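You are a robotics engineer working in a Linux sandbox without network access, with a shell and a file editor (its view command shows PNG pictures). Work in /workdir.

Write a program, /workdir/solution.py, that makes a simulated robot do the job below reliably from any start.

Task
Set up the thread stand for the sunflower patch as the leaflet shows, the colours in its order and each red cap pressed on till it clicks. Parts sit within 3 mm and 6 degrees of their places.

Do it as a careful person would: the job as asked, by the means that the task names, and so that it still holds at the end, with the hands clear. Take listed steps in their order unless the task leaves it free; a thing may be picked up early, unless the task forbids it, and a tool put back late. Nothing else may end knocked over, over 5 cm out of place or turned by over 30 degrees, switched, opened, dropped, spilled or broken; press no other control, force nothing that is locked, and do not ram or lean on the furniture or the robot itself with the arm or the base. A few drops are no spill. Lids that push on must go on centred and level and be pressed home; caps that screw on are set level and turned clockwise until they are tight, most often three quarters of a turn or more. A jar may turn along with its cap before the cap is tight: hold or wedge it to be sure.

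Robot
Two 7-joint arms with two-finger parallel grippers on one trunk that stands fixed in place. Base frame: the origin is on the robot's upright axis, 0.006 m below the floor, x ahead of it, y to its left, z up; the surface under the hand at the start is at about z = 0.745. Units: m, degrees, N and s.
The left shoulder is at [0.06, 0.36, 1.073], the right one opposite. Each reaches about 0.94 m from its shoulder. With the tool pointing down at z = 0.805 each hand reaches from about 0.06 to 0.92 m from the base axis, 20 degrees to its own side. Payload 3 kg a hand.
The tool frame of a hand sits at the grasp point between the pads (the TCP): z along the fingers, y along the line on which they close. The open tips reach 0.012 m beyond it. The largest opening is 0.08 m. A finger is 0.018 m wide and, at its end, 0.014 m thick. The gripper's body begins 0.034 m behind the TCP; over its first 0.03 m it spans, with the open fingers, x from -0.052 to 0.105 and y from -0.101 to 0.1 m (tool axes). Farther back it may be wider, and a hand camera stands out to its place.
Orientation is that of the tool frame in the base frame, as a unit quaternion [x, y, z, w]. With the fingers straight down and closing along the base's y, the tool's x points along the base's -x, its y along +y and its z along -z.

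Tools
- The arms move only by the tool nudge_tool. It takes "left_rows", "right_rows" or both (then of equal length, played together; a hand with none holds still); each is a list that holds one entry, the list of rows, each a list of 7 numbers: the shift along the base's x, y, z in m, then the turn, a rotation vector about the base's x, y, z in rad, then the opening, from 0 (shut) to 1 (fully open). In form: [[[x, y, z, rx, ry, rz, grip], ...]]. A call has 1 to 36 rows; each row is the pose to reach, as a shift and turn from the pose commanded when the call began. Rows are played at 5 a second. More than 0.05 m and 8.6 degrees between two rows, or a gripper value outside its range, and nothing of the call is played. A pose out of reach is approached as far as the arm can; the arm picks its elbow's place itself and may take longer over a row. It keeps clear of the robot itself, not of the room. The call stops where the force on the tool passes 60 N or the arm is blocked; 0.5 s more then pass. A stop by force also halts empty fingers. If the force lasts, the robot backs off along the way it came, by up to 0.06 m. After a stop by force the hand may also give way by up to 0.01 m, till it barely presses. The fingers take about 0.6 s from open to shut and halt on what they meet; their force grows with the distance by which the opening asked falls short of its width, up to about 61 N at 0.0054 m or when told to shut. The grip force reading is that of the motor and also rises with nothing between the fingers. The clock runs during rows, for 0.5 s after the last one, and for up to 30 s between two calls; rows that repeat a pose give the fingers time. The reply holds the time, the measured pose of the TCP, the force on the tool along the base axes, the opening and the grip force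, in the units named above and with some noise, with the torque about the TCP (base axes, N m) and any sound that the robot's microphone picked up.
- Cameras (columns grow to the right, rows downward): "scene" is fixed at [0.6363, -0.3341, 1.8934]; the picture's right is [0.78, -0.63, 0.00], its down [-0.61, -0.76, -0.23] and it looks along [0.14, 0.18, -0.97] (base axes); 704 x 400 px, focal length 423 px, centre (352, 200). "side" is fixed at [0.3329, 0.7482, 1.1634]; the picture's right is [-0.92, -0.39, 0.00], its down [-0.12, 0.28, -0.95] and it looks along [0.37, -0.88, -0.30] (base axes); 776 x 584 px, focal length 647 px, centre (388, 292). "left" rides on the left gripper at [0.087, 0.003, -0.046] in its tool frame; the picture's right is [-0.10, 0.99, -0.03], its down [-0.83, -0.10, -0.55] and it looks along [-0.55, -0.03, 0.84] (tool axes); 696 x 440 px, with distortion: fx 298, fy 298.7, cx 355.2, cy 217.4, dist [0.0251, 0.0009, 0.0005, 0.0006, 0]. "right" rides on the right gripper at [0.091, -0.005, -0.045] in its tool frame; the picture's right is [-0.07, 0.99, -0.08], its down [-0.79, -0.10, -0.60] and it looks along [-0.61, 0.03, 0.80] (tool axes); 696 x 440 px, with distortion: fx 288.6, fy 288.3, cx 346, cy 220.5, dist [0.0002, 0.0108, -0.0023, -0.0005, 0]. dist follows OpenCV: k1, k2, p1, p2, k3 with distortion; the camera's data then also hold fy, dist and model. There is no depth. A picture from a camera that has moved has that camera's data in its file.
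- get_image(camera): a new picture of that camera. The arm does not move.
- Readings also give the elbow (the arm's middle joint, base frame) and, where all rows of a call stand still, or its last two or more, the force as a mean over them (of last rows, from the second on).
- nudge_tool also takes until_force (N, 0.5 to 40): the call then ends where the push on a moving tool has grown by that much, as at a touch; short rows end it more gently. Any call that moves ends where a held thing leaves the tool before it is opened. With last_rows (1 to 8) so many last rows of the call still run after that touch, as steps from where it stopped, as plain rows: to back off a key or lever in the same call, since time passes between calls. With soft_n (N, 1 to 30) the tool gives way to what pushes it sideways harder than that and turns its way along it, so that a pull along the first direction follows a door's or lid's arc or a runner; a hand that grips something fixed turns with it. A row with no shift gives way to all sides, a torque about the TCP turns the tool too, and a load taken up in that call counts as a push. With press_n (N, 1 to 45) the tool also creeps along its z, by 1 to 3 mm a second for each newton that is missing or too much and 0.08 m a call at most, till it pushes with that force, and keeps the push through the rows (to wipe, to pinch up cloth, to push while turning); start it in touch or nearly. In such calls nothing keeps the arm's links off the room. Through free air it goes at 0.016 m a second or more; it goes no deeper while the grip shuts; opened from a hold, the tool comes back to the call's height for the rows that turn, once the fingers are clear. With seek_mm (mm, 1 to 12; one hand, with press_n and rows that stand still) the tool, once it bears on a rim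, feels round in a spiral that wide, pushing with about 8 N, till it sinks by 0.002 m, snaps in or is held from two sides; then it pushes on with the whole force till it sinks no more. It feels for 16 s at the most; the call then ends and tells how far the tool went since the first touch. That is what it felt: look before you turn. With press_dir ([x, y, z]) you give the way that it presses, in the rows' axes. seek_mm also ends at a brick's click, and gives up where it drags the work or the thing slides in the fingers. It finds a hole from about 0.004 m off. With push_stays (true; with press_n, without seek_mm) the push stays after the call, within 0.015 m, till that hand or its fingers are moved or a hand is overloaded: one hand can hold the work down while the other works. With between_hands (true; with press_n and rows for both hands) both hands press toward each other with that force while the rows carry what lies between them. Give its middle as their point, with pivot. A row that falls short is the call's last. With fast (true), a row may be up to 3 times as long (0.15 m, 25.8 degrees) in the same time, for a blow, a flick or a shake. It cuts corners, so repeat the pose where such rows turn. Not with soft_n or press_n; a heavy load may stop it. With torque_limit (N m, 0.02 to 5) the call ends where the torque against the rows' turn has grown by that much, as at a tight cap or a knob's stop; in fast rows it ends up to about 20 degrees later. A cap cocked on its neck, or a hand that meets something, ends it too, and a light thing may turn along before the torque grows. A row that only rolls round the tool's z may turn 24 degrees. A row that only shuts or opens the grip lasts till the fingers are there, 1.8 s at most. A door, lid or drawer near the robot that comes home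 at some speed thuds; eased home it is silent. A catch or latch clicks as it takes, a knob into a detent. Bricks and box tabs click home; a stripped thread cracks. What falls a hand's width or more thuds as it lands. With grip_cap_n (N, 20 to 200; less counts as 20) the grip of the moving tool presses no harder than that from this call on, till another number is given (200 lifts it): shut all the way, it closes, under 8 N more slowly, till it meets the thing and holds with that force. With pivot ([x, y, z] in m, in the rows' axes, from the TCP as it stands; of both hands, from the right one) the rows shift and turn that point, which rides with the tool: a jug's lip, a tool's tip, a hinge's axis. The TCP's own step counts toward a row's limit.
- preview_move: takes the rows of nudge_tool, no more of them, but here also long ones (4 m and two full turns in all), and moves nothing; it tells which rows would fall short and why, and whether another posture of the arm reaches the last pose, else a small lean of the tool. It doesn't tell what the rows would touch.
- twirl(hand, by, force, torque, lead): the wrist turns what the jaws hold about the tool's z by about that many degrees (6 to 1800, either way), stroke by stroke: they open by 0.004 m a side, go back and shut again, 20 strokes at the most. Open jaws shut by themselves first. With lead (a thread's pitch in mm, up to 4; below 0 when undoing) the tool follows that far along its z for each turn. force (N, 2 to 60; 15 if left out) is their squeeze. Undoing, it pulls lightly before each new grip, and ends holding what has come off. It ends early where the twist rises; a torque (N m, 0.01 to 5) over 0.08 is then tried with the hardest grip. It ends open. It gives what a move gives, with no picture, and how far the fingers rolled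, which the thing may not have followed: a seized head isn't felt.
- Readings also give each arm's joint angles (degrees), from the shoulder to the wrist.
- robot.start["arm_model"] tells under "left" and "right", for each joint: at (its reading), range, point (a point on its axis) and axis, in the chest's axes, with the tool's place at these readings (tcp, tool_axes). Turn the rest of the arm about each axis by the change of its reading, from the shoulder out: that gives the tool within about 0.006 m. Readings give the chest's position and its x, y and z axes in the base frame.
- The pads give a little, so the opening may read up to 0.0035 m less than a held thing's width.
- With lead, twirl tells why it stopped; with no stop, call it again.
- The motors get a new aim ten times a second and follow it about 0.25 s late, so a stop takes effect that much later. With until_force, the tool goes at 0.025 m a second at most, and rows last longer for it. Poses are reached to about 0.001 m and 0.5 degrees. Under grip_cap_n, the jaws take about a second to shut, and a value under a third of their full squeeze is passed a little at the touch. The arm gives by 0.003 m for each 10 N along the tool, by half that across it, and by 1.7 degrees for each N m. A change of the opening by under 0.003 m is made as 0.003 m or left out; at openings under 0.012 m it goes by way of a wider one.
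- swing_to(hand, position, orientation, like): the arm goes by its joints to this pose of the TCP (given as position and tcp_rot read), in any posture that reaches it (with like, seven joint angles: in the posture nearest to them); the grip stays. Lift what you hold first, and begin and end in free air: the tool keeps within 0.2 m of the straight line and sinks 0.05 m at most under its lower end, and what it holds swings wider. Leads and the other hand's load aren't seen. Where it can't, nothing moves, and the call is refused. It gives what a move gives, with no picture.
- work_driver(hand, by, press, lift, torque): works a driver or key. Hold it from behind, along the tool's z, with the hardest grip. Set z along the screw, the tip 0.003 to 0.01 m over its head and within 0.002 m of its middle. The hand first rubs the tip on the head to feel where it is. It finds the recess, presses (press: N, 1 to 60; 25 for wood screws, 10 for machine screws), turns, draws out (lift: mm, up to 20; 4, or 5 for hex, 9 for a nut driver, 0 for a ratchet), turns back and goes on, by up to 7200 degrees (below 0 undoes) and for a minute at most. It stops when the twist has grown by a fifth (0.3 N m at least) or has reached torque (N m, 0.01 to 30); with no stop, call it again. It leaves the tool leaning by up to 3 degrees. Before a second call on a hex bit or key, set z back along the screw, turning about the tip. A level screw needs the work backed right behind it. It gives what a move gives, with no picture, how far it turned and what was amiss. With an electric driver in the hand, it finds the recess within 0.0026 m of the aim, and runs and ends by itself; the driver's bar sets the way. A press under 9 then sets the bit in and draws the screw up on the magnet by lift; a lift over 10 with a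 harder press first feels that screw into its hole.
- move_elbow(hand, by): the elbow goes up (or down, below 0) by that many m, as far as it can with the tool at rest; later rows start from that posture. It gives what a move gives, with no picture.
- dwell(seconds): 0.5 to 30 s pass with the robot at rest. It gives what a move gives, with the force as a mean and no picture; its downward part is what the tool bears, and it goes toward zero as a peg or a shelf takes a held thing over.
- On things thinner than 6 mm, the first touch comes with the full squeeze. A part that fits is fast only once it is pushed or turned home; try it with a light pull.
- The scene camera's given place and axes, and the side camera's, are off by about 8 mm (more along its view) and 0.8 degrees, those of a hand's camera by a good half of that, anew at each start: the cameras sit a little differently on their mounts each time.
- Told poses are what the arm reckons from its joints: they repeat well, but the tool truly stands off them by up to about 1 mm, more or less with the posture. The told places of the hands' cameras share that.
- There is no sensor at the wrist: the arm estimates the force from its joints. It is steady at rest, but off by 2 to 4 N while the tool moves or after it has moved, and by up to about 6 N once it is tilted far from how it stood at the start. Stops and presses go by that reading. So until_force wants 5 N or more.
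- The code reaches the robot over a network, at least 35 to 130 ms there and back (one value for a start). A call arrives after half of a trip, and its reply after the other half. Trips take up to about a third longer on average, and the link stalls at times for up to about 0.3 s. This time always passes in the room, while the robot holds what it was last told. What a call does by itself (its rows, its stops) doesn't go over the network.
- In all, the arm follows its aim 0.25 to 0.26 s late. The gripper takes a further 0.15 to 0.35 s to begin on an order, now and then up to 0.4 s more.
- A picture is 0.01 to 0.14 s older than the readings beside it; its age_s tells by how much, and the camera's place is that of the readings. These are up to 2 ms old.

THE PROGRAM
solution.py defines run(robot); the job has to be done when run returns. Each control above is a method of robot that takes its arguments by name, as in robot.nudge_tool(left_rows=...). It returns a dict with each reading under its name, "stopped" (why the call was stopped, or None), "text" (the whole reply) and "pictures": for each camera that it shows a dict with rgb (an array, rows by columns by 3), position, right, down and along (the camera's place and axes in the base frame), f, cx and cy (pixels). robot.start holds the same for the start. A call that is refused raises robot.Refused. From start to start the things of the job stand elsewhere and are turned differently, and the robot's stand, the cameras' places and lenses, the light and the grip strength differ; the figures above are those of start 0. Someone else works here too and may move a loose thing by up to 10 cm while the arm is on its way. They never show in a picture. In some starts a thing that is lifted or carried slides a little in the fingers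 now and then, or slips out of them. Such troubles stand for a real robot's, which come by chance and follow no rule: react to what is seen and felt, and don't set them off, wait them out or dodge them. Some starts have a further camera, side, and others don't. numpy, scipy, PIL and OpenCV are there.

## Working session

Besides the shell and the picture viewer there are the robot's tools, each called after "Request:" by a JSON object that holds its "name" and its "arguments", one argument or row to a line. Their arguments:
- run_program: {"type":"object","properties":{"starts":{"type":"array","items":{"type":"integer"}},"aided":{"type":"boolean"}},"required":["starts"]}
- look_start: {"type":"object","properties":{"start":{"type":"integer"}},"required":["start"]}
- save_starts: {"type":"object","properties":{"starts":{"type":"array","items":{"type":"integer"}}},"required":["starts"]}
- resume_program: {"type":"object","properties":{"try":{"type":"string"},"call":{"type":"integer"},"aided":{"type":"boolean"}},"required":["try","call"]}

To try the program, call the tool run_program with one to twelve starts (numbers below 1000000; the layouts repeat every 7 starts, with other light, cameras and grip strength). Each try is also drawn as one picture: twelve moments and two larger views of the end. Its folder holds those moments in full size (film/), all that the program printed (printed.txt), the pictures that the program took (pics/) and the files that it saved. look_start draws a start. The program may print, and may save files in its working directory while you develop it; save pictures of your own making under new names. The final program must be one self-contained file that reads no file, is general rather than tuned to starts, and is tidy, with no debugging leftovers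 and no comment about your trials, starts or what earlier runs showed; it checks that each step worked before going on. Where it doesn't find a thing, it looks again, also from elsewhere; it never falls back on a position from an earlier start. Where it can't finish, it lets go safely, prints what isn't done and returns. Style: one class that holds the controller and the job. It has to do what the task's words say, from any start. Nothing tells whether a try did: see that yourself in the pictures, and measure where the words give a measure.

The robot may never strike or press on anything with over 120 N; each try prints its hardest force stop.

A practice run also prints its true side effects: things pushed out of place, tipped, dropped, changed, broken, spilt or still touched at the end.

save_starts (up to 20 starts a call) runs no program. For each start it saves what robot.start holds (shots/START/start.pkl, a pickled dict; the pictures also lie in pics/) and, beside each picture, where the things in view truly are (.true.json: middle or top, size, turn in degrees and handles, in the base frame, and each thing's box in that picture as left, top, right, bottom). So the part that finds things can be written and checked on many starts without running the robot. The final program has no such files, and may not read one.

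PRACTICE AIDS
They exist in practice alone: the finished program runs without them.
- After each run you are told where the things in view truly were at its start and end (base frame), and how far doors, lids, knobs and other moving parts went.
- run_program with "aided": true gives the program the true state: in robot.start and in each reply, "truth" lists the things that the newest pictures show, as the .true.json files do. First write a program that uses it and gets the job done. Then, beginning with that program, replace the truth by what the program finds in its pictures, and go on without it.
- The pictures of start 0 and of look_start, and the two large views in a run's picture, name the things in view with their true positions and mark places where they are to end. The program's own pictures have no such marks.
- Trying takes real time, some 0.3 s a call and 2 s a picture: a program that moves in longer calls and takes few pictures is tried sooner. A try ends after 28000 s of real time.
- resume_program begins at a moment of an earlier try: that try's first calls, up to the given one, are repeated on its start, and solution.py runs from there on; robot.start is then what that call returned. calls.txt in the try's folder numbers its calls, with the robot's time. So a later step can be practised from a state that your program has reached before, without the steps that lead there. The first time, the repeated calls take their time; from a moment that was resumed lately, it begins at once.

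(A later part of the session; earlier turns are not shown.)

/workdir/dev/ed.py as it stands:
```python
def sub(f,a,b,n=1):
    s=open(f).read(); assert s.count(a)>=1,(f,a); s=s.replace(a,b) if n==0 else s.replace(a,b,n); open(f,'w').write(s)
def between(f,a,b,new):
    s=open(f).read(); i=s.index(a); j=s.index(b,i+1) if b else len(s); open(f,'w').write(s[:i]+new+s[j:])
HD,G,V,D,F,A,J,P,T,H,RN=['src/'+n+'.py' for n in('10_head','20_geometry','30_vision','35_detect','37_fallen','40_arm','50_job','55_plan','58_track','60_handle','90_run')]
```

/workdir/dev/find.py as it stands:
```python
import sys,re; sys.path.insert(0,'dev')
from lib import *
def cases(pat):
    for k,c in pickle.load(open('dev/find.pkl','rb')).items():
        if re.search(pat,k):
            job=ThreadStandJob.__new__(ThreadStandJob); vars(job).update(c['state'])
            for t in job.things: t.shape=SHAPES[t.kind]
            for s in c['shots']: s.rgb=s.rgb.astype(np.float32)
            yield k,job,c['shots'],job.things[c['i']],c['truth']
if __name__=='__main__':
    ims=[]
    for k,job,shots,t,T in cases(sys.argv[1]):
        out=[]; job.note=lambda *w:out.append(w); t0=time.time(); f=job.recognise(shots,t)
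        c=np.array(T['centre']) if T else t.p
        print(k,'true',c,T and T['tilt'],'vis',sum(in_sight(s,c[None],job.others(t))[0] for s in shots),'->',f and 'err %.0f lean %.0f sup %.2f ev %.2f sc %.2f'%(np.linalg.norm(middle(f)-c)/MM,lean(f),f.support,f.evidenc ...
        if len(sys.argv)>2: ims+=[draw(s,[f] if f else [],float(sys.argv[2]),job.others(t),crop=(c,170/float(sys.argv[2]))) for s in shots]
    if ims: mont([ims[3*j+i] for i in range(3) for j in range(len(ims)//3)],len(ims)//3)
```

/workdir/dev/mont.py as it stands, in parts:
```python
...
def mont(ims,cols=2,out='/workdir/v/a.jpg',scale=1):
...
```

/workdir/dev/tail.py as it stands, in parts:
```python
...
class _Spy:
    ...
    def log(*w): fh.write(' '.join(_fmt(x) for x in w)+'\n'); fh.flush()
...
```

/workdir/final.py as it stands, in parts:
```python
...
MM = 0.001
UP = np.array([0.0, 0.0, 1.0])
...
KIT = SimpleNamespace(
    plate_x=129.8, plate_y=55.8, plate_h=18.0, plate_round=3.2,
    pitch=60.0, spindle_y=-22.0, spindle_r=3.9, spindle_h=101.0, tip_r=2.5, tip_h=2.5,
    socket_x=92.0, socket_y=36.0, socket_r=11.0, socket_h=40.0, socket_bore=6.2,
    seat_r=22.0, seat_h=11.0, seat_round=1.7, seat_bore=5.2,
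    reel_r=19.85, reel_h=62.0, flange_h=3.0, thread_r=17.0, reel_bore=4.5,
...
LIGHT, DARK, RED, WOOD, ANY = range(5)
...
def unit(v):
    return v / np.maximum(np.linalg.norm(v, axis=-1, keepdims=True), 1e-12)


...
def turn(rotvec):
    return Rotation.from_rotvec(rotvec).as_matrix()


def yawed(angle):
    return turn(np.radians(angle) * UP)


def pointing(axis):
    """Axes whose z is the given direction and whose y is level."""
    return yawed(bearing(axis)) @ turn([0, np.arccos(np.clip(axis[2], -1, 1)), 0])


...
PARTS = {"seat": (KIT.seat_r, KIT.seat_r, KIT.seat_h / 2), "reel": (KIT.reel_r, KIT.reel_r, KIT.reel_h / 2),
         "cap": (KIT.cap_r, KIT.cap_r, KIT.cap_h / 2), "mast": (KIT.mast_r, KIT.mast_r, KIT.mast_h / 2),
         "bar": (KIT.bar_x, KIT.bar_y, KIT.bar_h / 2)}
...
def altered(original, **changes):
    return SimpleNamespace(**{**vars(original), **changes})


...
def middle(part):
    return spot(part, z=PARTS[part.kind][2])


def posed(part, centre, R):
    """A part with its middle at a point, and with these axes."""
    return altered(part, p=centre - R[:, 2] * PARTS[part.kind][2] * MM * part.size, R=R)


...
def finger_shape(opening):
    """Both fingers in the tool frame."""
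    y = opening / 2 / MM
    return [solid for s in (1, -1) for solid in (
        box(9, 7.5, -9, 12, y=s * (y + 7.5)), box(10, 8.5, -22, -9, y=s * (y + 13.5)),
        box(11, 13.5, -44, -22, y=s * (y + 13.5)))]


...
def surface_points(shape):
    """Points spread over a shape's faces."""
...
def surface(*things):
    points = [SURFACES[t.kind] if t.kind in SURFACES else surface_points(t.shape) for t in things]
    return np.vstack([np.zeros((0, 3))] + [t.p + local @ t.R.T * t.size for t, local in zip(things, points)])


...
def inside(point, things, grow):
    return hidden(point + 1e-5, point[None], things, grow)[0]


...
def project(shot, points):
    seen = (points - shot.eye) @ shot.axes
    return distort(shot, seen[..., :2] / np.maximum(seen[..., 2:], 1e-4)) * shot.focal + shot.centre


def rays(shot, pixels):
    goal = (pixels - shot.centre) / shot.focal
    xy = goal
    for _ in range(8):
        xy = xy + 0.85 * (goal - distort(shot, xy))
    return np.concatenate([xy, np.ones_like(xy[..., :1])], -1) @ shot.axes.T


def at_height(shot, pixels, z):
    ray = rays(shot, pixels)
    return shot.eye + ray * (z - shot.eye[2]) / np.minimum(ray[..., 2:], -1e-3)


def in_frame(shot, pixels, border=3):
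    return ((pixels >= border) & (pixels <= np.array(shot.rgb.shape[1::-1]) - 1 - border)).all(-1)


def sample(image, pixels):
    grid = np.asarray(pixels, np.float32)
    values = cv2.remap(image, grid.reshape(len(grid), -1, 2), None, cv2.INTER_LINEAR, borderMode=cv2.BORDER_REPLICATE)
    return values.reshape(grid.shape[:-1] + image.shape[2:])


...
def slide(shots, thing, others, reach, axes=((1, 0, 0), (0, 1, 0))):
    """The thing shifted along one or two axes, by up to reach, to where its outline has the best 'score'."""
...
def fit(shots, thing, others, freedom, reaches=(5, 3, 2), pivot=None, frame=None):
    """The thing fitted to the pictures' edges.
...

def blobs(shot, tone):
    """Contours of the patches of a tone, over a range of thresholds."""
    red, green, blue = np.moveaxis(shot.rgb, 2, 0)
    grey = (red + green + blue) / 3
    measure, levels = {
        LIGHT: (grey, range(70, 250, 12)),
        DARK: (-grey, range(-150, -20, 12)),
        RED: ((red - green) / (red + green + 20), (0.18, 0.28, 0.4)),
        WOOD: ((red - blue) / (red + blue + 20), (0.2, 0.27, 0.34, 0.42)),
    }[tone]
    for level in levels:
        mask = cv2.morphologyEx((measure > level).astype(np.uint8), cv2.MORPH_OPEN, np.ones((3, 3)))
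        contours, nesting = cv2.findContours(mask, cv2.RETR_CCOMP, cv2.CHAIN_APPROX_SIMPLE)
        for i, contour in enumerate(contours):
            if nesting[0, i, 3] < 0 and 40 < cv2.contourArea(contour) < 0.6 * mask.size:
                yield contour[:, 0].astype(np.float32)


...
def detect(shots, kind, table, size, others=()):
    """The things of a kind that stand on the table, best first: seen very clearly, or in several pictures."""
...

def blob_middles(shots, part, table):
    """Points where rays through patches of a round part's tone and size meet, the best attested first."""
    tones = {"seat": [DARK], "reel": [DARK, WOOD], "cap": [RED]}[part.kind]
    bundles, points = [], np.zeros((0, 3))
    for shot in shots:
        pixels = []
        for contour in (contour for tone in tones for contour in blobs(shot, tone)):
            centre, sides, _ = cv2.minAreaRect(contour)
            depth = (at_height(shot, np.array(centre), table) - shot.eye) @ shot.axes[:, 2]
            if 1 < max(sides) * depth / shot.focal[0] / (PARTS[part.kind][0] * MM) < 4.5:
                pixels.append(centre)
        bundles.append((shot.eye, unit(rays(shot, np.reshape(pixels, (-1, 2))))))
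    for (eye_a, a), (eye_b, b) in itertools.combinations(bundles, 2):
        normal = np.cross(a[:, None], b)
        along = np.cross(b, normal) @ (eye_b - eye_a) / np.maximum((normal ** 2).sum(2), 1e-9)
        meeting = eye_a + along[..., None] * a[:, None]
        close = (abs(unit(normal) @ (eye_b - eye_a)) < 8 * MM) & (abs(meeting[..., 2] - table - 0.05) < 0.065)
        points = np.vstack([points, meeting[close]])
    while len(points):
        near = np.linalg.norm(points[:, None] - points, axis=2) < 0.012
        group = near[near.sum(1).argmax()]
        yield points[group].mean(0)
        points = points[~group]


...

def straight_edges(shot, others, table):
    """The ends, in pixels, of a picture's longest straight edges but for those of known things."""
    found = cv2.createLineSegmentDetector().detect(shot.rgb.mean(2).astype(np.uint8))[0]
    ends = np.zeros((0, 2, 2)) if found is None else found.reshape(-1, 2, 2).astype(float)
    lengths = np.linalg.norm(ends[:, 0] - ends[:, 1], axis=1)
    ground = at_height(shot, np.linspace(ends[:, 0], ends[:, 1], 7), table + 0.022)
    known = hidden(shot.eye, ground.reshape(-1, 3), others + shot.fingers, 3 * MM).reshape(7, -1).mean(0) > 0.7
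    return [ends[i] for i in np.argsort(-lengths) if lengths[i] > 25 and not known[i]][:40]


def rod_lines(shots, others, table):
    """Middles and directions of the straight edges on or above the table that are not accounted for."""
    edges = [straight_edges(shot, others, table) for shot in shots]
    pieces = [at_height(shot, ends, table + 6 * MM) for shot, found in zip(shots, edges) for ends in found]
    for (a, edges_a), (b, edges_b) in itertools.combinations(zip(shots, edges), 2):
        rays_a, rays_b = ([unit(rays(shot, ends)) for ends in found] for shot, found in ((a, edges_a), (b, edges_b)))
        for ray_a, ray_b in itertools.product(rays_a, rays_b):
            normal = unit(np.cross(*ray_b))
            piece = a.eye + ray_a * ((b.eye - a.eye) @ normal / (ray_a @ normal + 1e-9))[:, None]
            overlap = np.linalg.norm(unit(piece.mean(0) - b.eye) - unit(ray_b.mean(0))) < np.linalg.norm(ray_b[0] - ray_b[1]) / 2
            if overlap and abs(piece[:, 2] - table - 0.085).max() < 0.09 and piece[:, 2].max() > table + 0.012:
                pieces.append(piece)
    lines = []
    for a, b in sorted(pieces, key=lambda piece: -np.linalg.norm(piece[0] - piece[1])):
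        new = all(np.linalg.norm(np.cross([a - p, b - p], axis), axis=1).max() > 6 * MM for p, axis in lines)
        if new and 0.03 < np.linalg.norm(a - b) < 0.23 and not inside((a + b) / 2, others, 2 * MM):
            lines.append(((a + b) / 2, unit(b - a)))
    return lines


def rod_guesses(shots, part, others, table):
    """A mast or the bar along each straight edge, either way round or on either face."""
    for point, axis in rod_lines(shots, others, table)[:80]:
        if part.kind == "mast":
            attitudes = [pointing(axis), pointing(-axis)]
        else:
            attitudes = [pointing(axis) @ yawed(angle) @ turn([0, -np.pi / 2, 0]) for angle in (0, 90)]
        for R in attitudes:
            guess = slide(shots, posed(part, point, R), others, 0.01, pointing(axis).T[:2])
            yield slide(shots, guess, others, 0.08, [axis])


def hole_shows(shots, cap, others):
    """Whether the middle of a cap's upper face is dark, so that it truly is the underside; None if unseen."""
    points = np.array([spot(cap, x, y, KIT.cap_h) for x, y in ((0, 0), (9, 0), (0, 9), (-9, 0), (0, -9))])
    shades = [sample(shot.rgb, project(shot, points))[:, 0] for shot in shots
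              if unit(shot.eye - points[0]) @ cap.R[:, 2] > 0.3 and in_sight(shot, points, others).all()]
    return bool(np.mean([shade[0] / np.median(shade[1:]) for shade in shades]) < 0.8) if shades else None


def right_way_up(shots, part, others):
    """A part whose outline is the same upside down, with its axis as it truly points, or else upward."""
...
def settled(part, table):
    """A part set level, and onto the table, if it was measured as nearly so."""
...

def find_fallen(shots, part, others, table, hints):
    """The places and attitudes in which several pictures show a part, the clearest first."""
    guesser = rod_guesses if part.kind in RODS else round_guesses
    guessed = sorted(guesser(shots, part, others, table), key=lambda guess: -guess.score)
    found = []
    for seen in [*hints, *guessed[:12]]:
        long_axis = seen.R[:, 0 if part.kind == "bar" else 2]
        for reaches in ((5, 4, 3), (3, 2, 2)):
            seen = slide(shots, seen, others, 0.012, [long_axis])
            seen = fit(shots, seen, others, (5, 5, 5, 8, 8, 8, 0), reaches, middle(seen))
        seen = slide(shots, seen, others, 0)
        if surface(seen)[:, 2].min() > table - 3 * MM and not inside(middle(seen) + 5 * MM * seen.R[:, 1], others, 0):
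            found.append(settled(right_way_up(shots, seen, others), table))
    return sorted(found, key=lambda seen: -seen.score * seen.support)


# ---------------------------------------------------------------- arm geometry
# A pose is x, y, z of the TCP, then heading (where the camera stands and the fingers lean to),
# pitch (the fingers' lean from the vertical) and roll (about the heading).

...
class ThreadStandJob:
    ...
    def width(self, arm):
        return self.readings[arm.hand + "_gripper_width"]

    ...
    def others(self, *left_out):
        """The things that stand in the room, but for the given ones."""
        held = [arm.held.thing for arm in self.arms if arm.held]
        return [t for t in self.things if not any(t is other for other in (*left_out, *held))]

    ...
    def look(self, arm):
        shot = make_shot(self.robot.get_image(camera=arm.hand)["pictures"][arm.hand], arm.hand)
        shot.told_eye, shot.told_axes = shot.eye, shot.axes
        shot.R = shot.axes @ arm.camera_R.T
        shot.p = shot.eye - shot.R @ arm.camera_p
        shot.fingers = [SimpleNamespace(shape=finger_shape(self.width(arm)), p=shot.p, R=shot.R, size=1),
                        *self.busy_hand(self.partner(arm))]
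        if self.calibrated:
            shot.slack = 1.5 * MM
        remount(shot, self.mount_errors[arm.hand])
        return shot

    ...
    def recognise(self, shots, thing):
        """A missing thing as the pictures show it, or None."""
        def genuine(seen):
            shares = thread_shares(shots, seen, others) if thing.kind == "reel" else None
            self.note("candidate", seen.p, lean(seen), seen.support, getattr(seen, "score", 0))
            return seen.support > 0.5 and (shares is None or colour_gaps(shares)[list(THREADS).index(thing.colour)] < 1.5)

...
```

View /workdir/v/a.jpg

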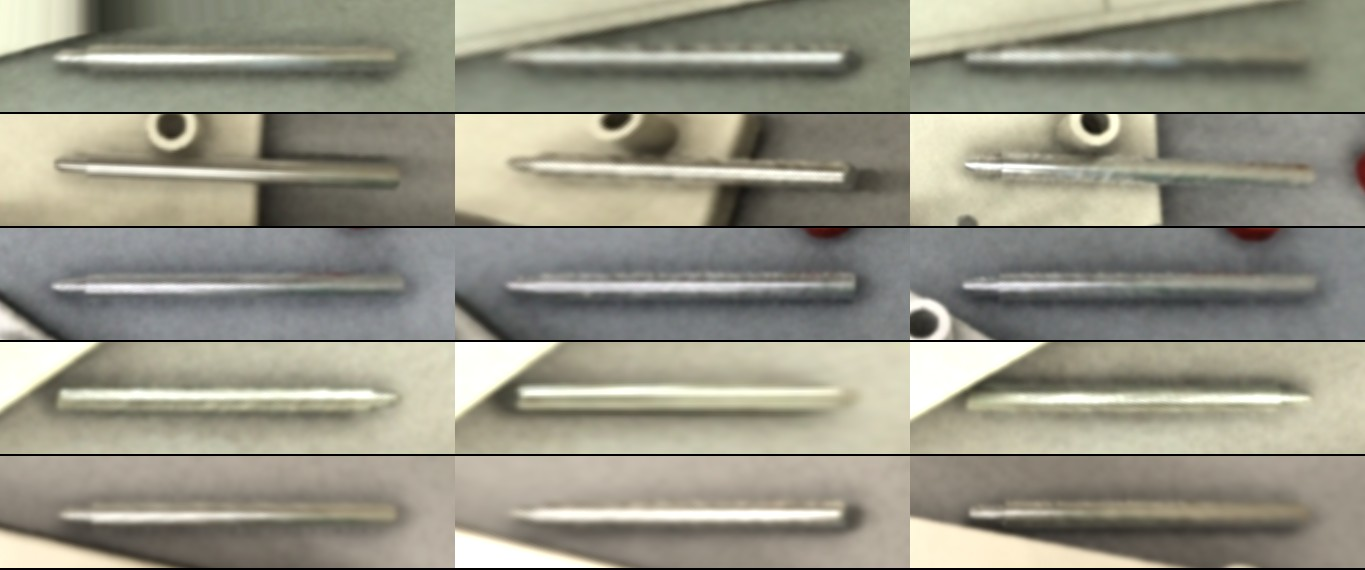

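```bash
cd /workdir && python3 - <<'E'
import sys; sys.path.insert(0,'dev')
from ed import *
between(F,"def blob_middles","def straight_edges",'''def accounted_for(shot, others):
    """A mask of where a picture shows known things, but for the plate and the block, on which parts may lie."""
    mask = np.zeros(shot.rgb.shape[:2], np.float32)
    for thing in others + shot.fingers:
        for solid in (s for s in thing.shape[thing.kind in ("stand", "block"):] if s.half[2] > 0):
            grown = altered(solid, half=solid.half + (6 if thing.kind == "leaflet" else 2) * MM)
            points = thing.p + surface_points([grown]) @ thing.R.T * thing.size
            points = points[unit(points - shot.eye) @ shot.axes[:, 2] > 0.4]
            if len(points):
                cv2.fillConvexPoly(mask, cv2.convexHull(project(shot, points).astype(np.int32)), 1)
    return mask


def blob_middles(shots, part, table):
    """Points where rays through new patches of a round part's tone and size meet, the best attested first."""
    tones = {"seat": [DARK], "reel": [DARK, WOOD], "cap": [RED]}[part.kind]
    bundles, points = [], np.zeros((0, 3))
    for shot in shots:
        pixels = []
        for contour in (contour for tone in tones for contour in blobs(shot, tone, shot.known)):
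            centre, sides, _ = cv2.minAreaRect(contour)
            depth = (at_height(shot, np.array(centre), table) - shot.eye) @ shot.axes[:, 2]
            if 1 < max(sides) * depth / shot.focal[0] / (PARTS[part.kind][0] * MM) < 4.5 and min(sides) > max(sides) / 4:
                pixels.append(centre)
        bundles.append((shot.eye, unit(rays(shot, np.reshape(pixels, (-1, 2))))))
    for (eye_a, a), (eye_b, b) in itertools.combinations(bundles, 2):
        normal = np.cross(a[:, None], b)
        along = np.cross(b, normal) @ (eye_b - eye_a) / np.maximum((normal ** 2).sum(2), 1e-9)
        meeting = eye_a + along[..., None] * a[:, None]
        close = (abs(unit(normal) @ (eye_b - eye_a)) < 0.01) & (abs(meeting[..., 2] - table - 0.06) < 0.075)
        points = np.vstack([points, meeting[close]])
    while len(points):
        near = np.linalg.norm(points[:, None] - points, axis=2) < 0.012
        group = near[near.sum(1).argmax()]
        yield points[group].mean(0)
        points = points[~group]


def round_guesses(shots, part, others, table):
    """A round part in all attitudes, wherever something of its tone lies that is not accounted for."""
    axes = [yawed(angle) @ turn([0, np.radians(tilt), 0]) @ UP
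            for tilt, turns in ((0, 1), (22, 360), (45, 360), (68, 360), (90, 180)) for angle in range(0, turns, 20)]
    for point, axis in itertools.product(itertools.islice(blob_middles(shots, part, table), 8), axes):
        guess = posed(part, point, pointing(axis))
        guess.p += max(table - surface(guess)[:, 2].min(), 0) * UP
        yield slide(shots, guess, others, 0.012)


''')
between(F,"def straight_edges","def rod_lines",'''def straight_edges(shot):
    """The ends, in pixels, of a picture's longest straight edges but for those of known things."""
    found = cv2.createLineSegmentDetector().detect(shot.rgb.mean(2).astype(np.uint8))[0]
    if found is None:
        return []
    ends = found.reshape(-1, 2, 2).astype(float)
    lengths = np.linalg.norm(ends[:, 0] - ends[:, 1], axis=1)
    known = sample(shot.known, np.linspace(ends[:, 0], ends[:, 1], 7)).mean(0) > 0.7
    return [ends[i] for i in np.argsort(-lengths) if lengths[i] > 25 and not known[i]][:40]


''')
sub(F,"straight_edges(shot, others, table) for","straight_edges(shot) for")
between(F,"def rod_guesses","def hole_shows",'''def bar_edge_guesses(shots, bar, others, table):
    """The bar along each straight edge, on its face or on its side."""
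    for (point, axis), angle in itertools.product(rod_lines(shots, others, table)[:80], (0, 90)):
        R = pointing(axis) @ yawed(angle) @ turn([0, -np.pi / 2, 0])
        guess = slide(shots, posed(bar, point, R), others, 0.01, pointing(axis).T[:2])
        yield slide(shots, guess, others, 0.08, [axis])


def cross_sections(shot, points, axes, offsets):
    """A picture's brightness across rods (rods by points), so many mm beside their axes, and where it counts."""
    across = unit(np.cross(axes[:, None], shot.eye - points))
    pixels = project(shot, points[:, :, None] + across[:, :, None] * np.array(offsets)[:, None] * MM)
    centre = pixels.mean(2)
    return np.log(sample(shot.rgb, pixels).mean(3) + 10), in_frame(shot, centre) * (1 - sample(shot.known, centre))


def gleam(shots, points, axes):
    """How clearly, from 0 to 1, the pictures show a steel rod at the points: bright along its axis, dark beside."""
    total = 0
    for shot in shots:
        shade, counts = cross_sections(shot, points, axes, (-6.5, -5, -1.5, 1.5, 5, 6.5))
        ridge = np.maximum(shade[..., 2:4].mean(2) - np.maximum(shade[..., :2].min(2), shade[..., 4:].min(2)), 0)
        total += counts * ridge / (ridge + 0.15) / len(shots)
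    return total


def pin_end(shots, ends):
    """Which end of a mast is its pin, 0 or 1: the one at which the gleam narrows."""
    axis = unit(ends[1] - ends[0])
    points = ends[:, None] + np.outer([1, -1], np.arange(-4, 30) * MM)[..., None] * axis
    core, flanks = 0, 0
    for shot in shots:
        shade, counts = cross_sections(shot, points, np.array([axis, axis]), (-7, -4, -3, -1, 0, 1, 3, 4, 7))
        shade = (shade - shade[..., [0, -1]].min(2, keepdims=True)) * counts[..., None]
        core, flanks = core + shade[..., 3:6].mean(2), flanks + shade[..., [1, 2, 6, 7]].mean(2)
    late = np.clip(core / core[:, -10:].mean(1, keepdims=True), 0, 1) - np.clip(flanks / flanks[:, -10:].mean(1, keepdims=True), 0, 1)
    return late.sum(1)


def find_mast(shots, mast, others, table, hints):
    """The mast whose gleam shows best and stops at both its ends, with its 'evidence'."""
    def merit(ends):
        axes, middles = unit(ends[:, 1] - ends[:, 0]), ends.mean(1)
        along = gleam(shots, middles[:, None] + steps[:, None] * axes[:, None], axes)
        return along[:, 2:-2].mean(1) - along[:, [0, 1, -2, -1]].sum(1) / (len(steps) - 4)

    length = KIT.mast_h * MM * mast.size
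    steps = (np.arange(-2, 42) + 0.5) / 40 * length - length / 2
    lines = rod_lines(shots, others, table)[:120] + [(middle(hint), hint.R[:, 2]) for hint in hints]
    shifts = np.array(list(itertools.product((-4, 0, 4), (-4, 0, 4), range(-60, 61, 20)))) * MM
    guessed = []
    for point, axis in lines:
        ends = (point + shifts @ pointing(axis).T)[:, None] + np.outer([-length / 2, length / 2], axis)
        guessed.append(ends[merit(ends).argmax()])
    guessed = np.array(guessed)[np.argsort(-merit(np.array(guessed)))[:8]]
    scatter = np.random.default_rng(0)
    for ends, spread in itertools.product(guessed, np.geomspace(8, 0.7, 14) * MM):
        tried = ends + scatter.normal(0, spread, (120, 2, 3)) * (scatter.random((120, 2, 3)) < 0.4)
        tried[0] = ends
        tried[..., 2] = np.maximum(tried[..., 2], table + KIT.mast_r * MM * mast.size)
        ends[:] = tried[merit(tried).argmax()]
    best = guessed[merit(guessed).argmax()]
    axis = unit(best[1] - best[0])
    ends = best.mean(0) + np.outer([-length / 2, length / 2], axis)
    late = pin_end(shots, ends); print('   ', merit(guessed).round(2), late.round(1))
    return altered(posed(mast, ends.mean(0), pointing(axis if late.argmax() else -axis)), evidence=merit(guessed).max(), support=1)


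''')
sub(F,'''    if part.kind == "mast":
        return part
''','')
between(F,"def find_fallen",None,'''def find_fallen(shots, part, others, table, hints):
    """The places and attitudes in which several pictures show a part, with the best 'evidence' first."""
    shots = [altered(shot, known=accounted_for(shot, others)) for shot in shots]
    if part.kind == "mast":
        return [settled(find_mast(shots, part, others, table, hints), table)]
    guesser = bar_edge_guesses if part.kind == "bar" else round_guesses
    guessed = sorted(guesser(shots, part, others, table), key=lambda guess: -guess.score)
    found = []
    for seen in [*hints, *guessed[:12]]:
        long_axis = seen.R[:, 0 if part.kind == "bar" else 2]
        for reaches in ((5, 4, 3), (3, 2, 2)):
            seen = slide(shots, seen, others, 0.012, [long_axis])
            seen = fit(shots, seen, others, (5, 5, 5, 8, 8, 8, 0), reaches, middle(seen))
        if surface(seen)[:, 2].min() > table - 3 * MM and not inside(middle(seen) + 7 * MM * seen.R[:, 1], others, 0):
            found.append(settled(right_way_up(shots, seen, others), table))
    return sorted(found, key=lambda seen: -seen.evidence)


''')
sub(D,'''def blobs(shot, tone):
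    """Contours of the patches of a tone, over a range of thresholds."""''','''def blobs(shot, tone, left_out=0):
    """Contours of the patches of a tone outside a mask, over a range of thresholds."""''')
sub(D,"cv2.morphologyEx((measure > level).astype(np.uint8),","cv2.morphologyEx(np.uint8((measure > level) & (left_out == 0)),")
sub(J,"SimpleNamespace(shape=finger_shape(self.width(arm)), p","SimpleNamespace(kind=\"fingers\", shape=finger_shape(self.width(arm)), p")
sub('dev/find.py',"s.rgb=s.rgb.astype(np.float32)","s.rgb=s.rgb.astype(np.float32); s.fingers[0].kind='fingers'")
sub(T,"return seen.support > 0.5 and (","return seen.evidence > 0.17 and (")
sub(T,'seen.support, getattr(seen, "score", 0))','seen.support, seen.evidence)')
E
export OMP_NUM_THREADS=1; python3 dev/find.py 'mast|4.*bar|[145].*cap' > /tmp/a & python3 dev/find.py 'start[124].*reel|start0.*seat' 1.5; wait; cat /tmp/a
```

```text
013_start0:33:seat true [ 0.748 -0.144  0.768] 0 vis 2 -> err 1 lean 0 sup 0.96 ev 0.56 sc 0.52 8s
013_start1:64:reel true [0.81  0.381 0.749] 90 vis 3 -> err 1 lean 90 sup 0.93 ev 0.63 sc 0.61 11s
013_start2:70:reel true [0.86  0.064 0.757] 90 vis 3 -> err 1 lean 90 sup 0.84 ev 0.49 sc 0.58 13s
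013_start4:67:reel true [0.722 0.171 0.767] 90 vis 3 -> err 1 lean 90 sup 0.73 ev 0.39 sc 0.48 11s
013_start0:103:cap true [ 0.82  -0.17   0.752] 0 vis 3 -> err 1 lean 0 sup 0.84 ev 0.51 sc 0.62 0s
    [0.58 0.58 0.55 0.23 0.47 0.29 0.2  0.25] [-4.6 -2.3]
013_start0:143:mast true [ 1.055 -0.131  0.751] 90 vis 3 -> err 2 lean 90 sup 1.00 ev 0.58 sc 0.00 2s
013_start1:100:cap true [0.739 0.171 0.755] 180 vis 3 -> err 1 lean 180 sup 0.82 ev 0.51 sc 0.59 1s
    [0.58 0.58 0.58 0.58 0.58 0.58 0.57 0.58] [-12.3   3.7]
013_start1:142:mast true [0.786 0.071 0.754] 90 vis 3 -> err 2 lean 90 sup 1.00 ev 0.58 sc 0.00 2s
013_start2:111:cap true [ 0.928 -0.205  0.744] 180 vis 3 -> err 1 lean 180 sup 0.96 ev 0.66 sc 0.62 0s
    [0.7  0.7  0.7  0.62 0.4  0.36 0.41 0.26] [-1.5  4. ]
013_start2:157:mast true [ 0.895 -0.141  0.743] 90 vis 3 -> err 2 lean 90 sup 1.00 ev 0.70 sc 0.00 2s
013_start4:100:cap true [ 0.742 -0.1    0.772] 0 vis 3 -> err 0 lean 0 sup 0.83 ev 0.51 sc 0.59 2s
    [0.67 0.67 0.67 0.67 0.67 0.66 0.3  0.3 ] [1.3 3.1]
013_start4:141:mast true [0.875 0.012 0.754] 90 vis 3 -> err 4 lean 90 sup 1.00 ev 0.67 sc 0.00 2s
013_start4:173:bar true [ 0.596 -0.17   0.757] 90 vis 3 -> err 1 lean 90 sup 0.85 ev 0.54 sc 0.45 7s
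013_start5:96:cap true [ 0.738 -0.206  0.754] 0 vis 2 -> err 2 lean 33 sup 0.83 ev 0.43 sc 0.54 1s
    [0.63 0.63 0.63 0.38 0.46 0.34 0.63 0.17] [-0.7  5.5]
013_start5:133:mast true [ 0.842 -0.182  0.737] 90 vis 3 -> err 1 lean 90 sup 1.00 ev 0.63 sc 0.00 2s
```

View /workdir/v/a.jpg

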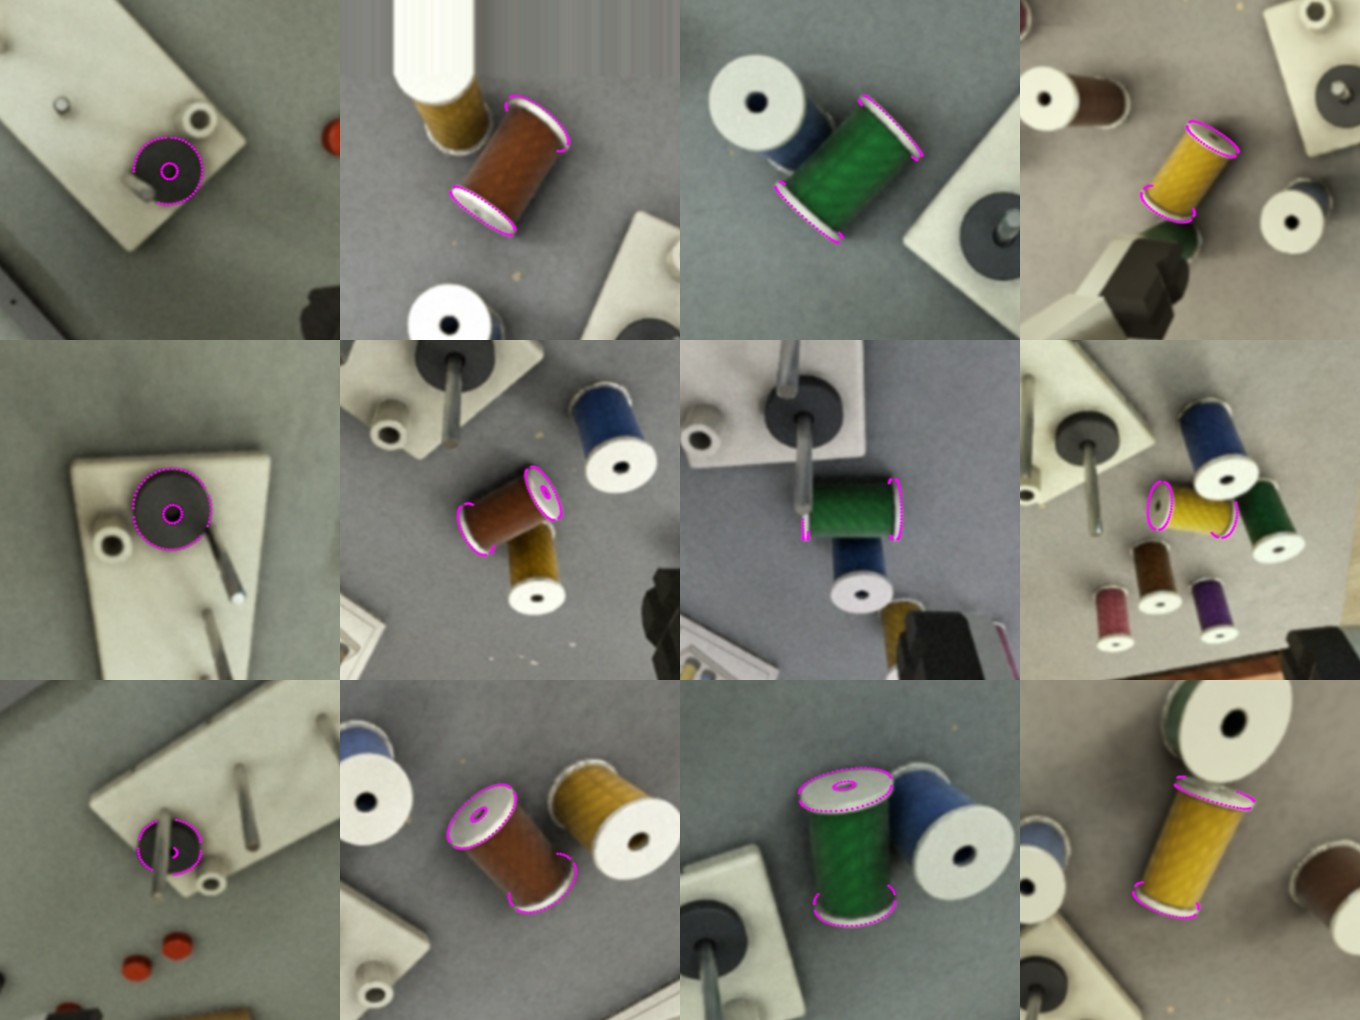

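```bash
cd /workdir && cat > /tmp/s.py <<'E'
import sys; sys.path.insert(0,'dev')
from find import *
import matplotlib; matplotlib.use('Agg')
E
python3 /tmp/s.py 2>&1 | tail -1; cat > /tmp/s.py <<'E'
import sys; sys.path.insert(0,'dev')
from find import *
ims=[]
for k,job,shots,t,T in cases('mast'):
    f=job.recognise(shots,t); a=f.R[:,2]; c=middle(f)
    shots=[altered(s,known=accounted_for(s,job.others(t))) for s in shots]
    P=(c+np.arange(-95,95,.25)[:,None]*MM*a)[None]; U=np.arange(-12,12.1,.25)
    S=[cross_sections(s,P,a[None],U) for s in shots]
    m=sum(x[0]*w[0][:,None] for x,w in S)/(sum(w[0][:,None] for x,w in S)+1e-6); m=(m+m[:,::-1])/2; m=m-m[:,[20,76]].mean(1,keepdims=True)
    g=sum(np.abs(np.gradient(x[0],axis=1))*w[0][:,None] for x,w in S); g=(g+g[:,::-1])/2
    ims+=[np.clip(m.T*200+80,0,255).astype(np.uint8),np.clip(g.T*1200,0,255).astype(np.uint8)]
mont(ims,2,scale=.9)
E
python3 /tmp/s.py >/dev/null; grep -h -B3 LOST runs/008_*/log.txt | grep -v gripped | cut -c1-150
```

```text
ModuleNotFoundError: No module named 'matplotlib'
[28] candidate [ 0.8269 -0.0377  0.7354] 0.8978 True
[28] found again stand [ 0.8266 -0.0379  0.7349] [ 0.8269 -0.0377  0.7354] 0.0000
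  #92 nudge r t=199.6 n=19 d=[ 30.6 -34.6 -70.3]  -> [0.8302, -0.13, 0.8751] F[1.2, -2.6, -0.3] w0.0/30.5 q[7, 49, 10, 83, -18, 19, -167]  
[28] LOST seat [ 0.8302 -0.13    0.8751 15.4502 28.0674  0.169 ]
--
  #245 nudge r t=508.1 n=7 d=[ 0.  0. 40.]  -> [0.8664, -0.3591, 0.9104] F[-0.9, -0.6, -1.6] w0.0119/37.6 q[0, 45, 0, 85, -35, 18, -129]  
  #246 nudge r t=509.9 n=30 d=[-29.5 418.6  14. ]  -> [0.8659, -0.3585, 0.9935] F[0.5, -1.7, -0.3] w0.0/28.1 q[-1, 38, 2, 85, -30, 25, -135] stopped i
[44] LOST mast [  0.8659  -0.3585   0.9935 -19.9328  35.3495   0.0641]
--
  #28 nudge l t=67.1 n=4 d=[ 0.  0. 20.]  -> [0.6864, -0.2143, 0.7843] F[1.4, 0.1, -2.5] w0.0418/22.0 q[31, 73, 20, 54, -47, 33, -134]  
  #29 nudge l t=69.6 n=21 d=[ 58.7 265.1 100.2]  -> [0.6934, -0.182, 0.9043] F[-0.8, -1.6, -0.9] w0.0136/0.1 q[25, 55, 23, 69, -45, 36, -134] stopped 
[15] LOST seat [  0.6934  -0.182    0.9043 -21.3657  28.0245   0.1041]
--
  #78 nudge r t=172.1 n=4 d=[ 0.  0. 20.]  -> [0.6427, -0.4307, 0.7842] F[-0.4, -0.7, -0.7] w0.0407/21.4 q[23, 38, -33, 126, -46, -1, -89]  
  #79 nudge r t=175.8 n=24 d=[109.2 307.  100.1]  -> [0.7138, -0.2666, 0.9039] F[2.0, -2.2, 0.2] w0.0128/0.0 q[13, 25, -7, 119, -34, 11, -127] stopped
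[26] LOST seat [  0.7138  -0.2666   0.9039 -12.8094  28.1953  -0.0981]
--
  #223 nudge r t=442.9 n=4 d=[ 0.  0. 20.]  -> [0.8019, -0.4056, 0.7845] F[0.5, -1.1, 0.3] w0.0262/21.6 q[0, 50, -6, 95, -28, 8, -133]  
  #224 nudge r t=445.8 n=22 d=[-52.4 340.6  99.8]  -> [0.7877, -0.2993, 0.8923] F[0.7, -0.8, 1.3] w0.0/17.1 q[5, 35, -1, 103, -29, 15, -135] stopped i
[44] LOST cap [  0.7877  -0.2993   0.8923 -13.9915  28.3552  -0.0213]
--
[25] hold reel [ -4.3542  -2.0942 -10.1509] [ 0.0032  5.1555 -0.0016] 0.0548 0.1579 0.4587
[25] measure stand [-0.9802 -1.5999 -0.4369] 0.8238 0.6235
  #97 nudge l t=222.5 n=12 d=[   6.1 -193.4   -8.8]  -> [0.7917, -0.0621, 0.9117] F[-1.2, -1.1, 0.1] w0.0/36.5 q[18, 64, 23, 47, -20, 56, -185]  
[25] LOST reel [  0.7917  -0.0621   0.9117 -40.9606  14.8339   0.0209]Traceback (most recent call last):
  File "/tmp/s.py", line 8, in <module>
    S=[cross_sections(s,P,a[None],U) for s in shots]
       ~~~~~~~~~~~~~~^^^^^^^^^^^^^^^
  File "/workdir/final.py", line 771, in cross_sections
    return flipped(part)
              ~~~~^^^^^^
  File "/workdir/final.py", line 338, in sample
    values = cv2.remap(image, grid.reshape(len(grid), -1, 2), None, cv2.INTER_LINEAR, borderMode=cv2.BORDER_REPLICATE)
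cv2.error: OpenCV(4.12.0) /io/opencv/modules/imgproc/src/imgwarp.cpp:1713: error: (-215:Assertion failed) dst.cols < SHRT_MAX && dst.rows < SHRT_MAX && src.cols < SHRT_MAX && src.rows < SHRT_MAX in function 'remap'
```

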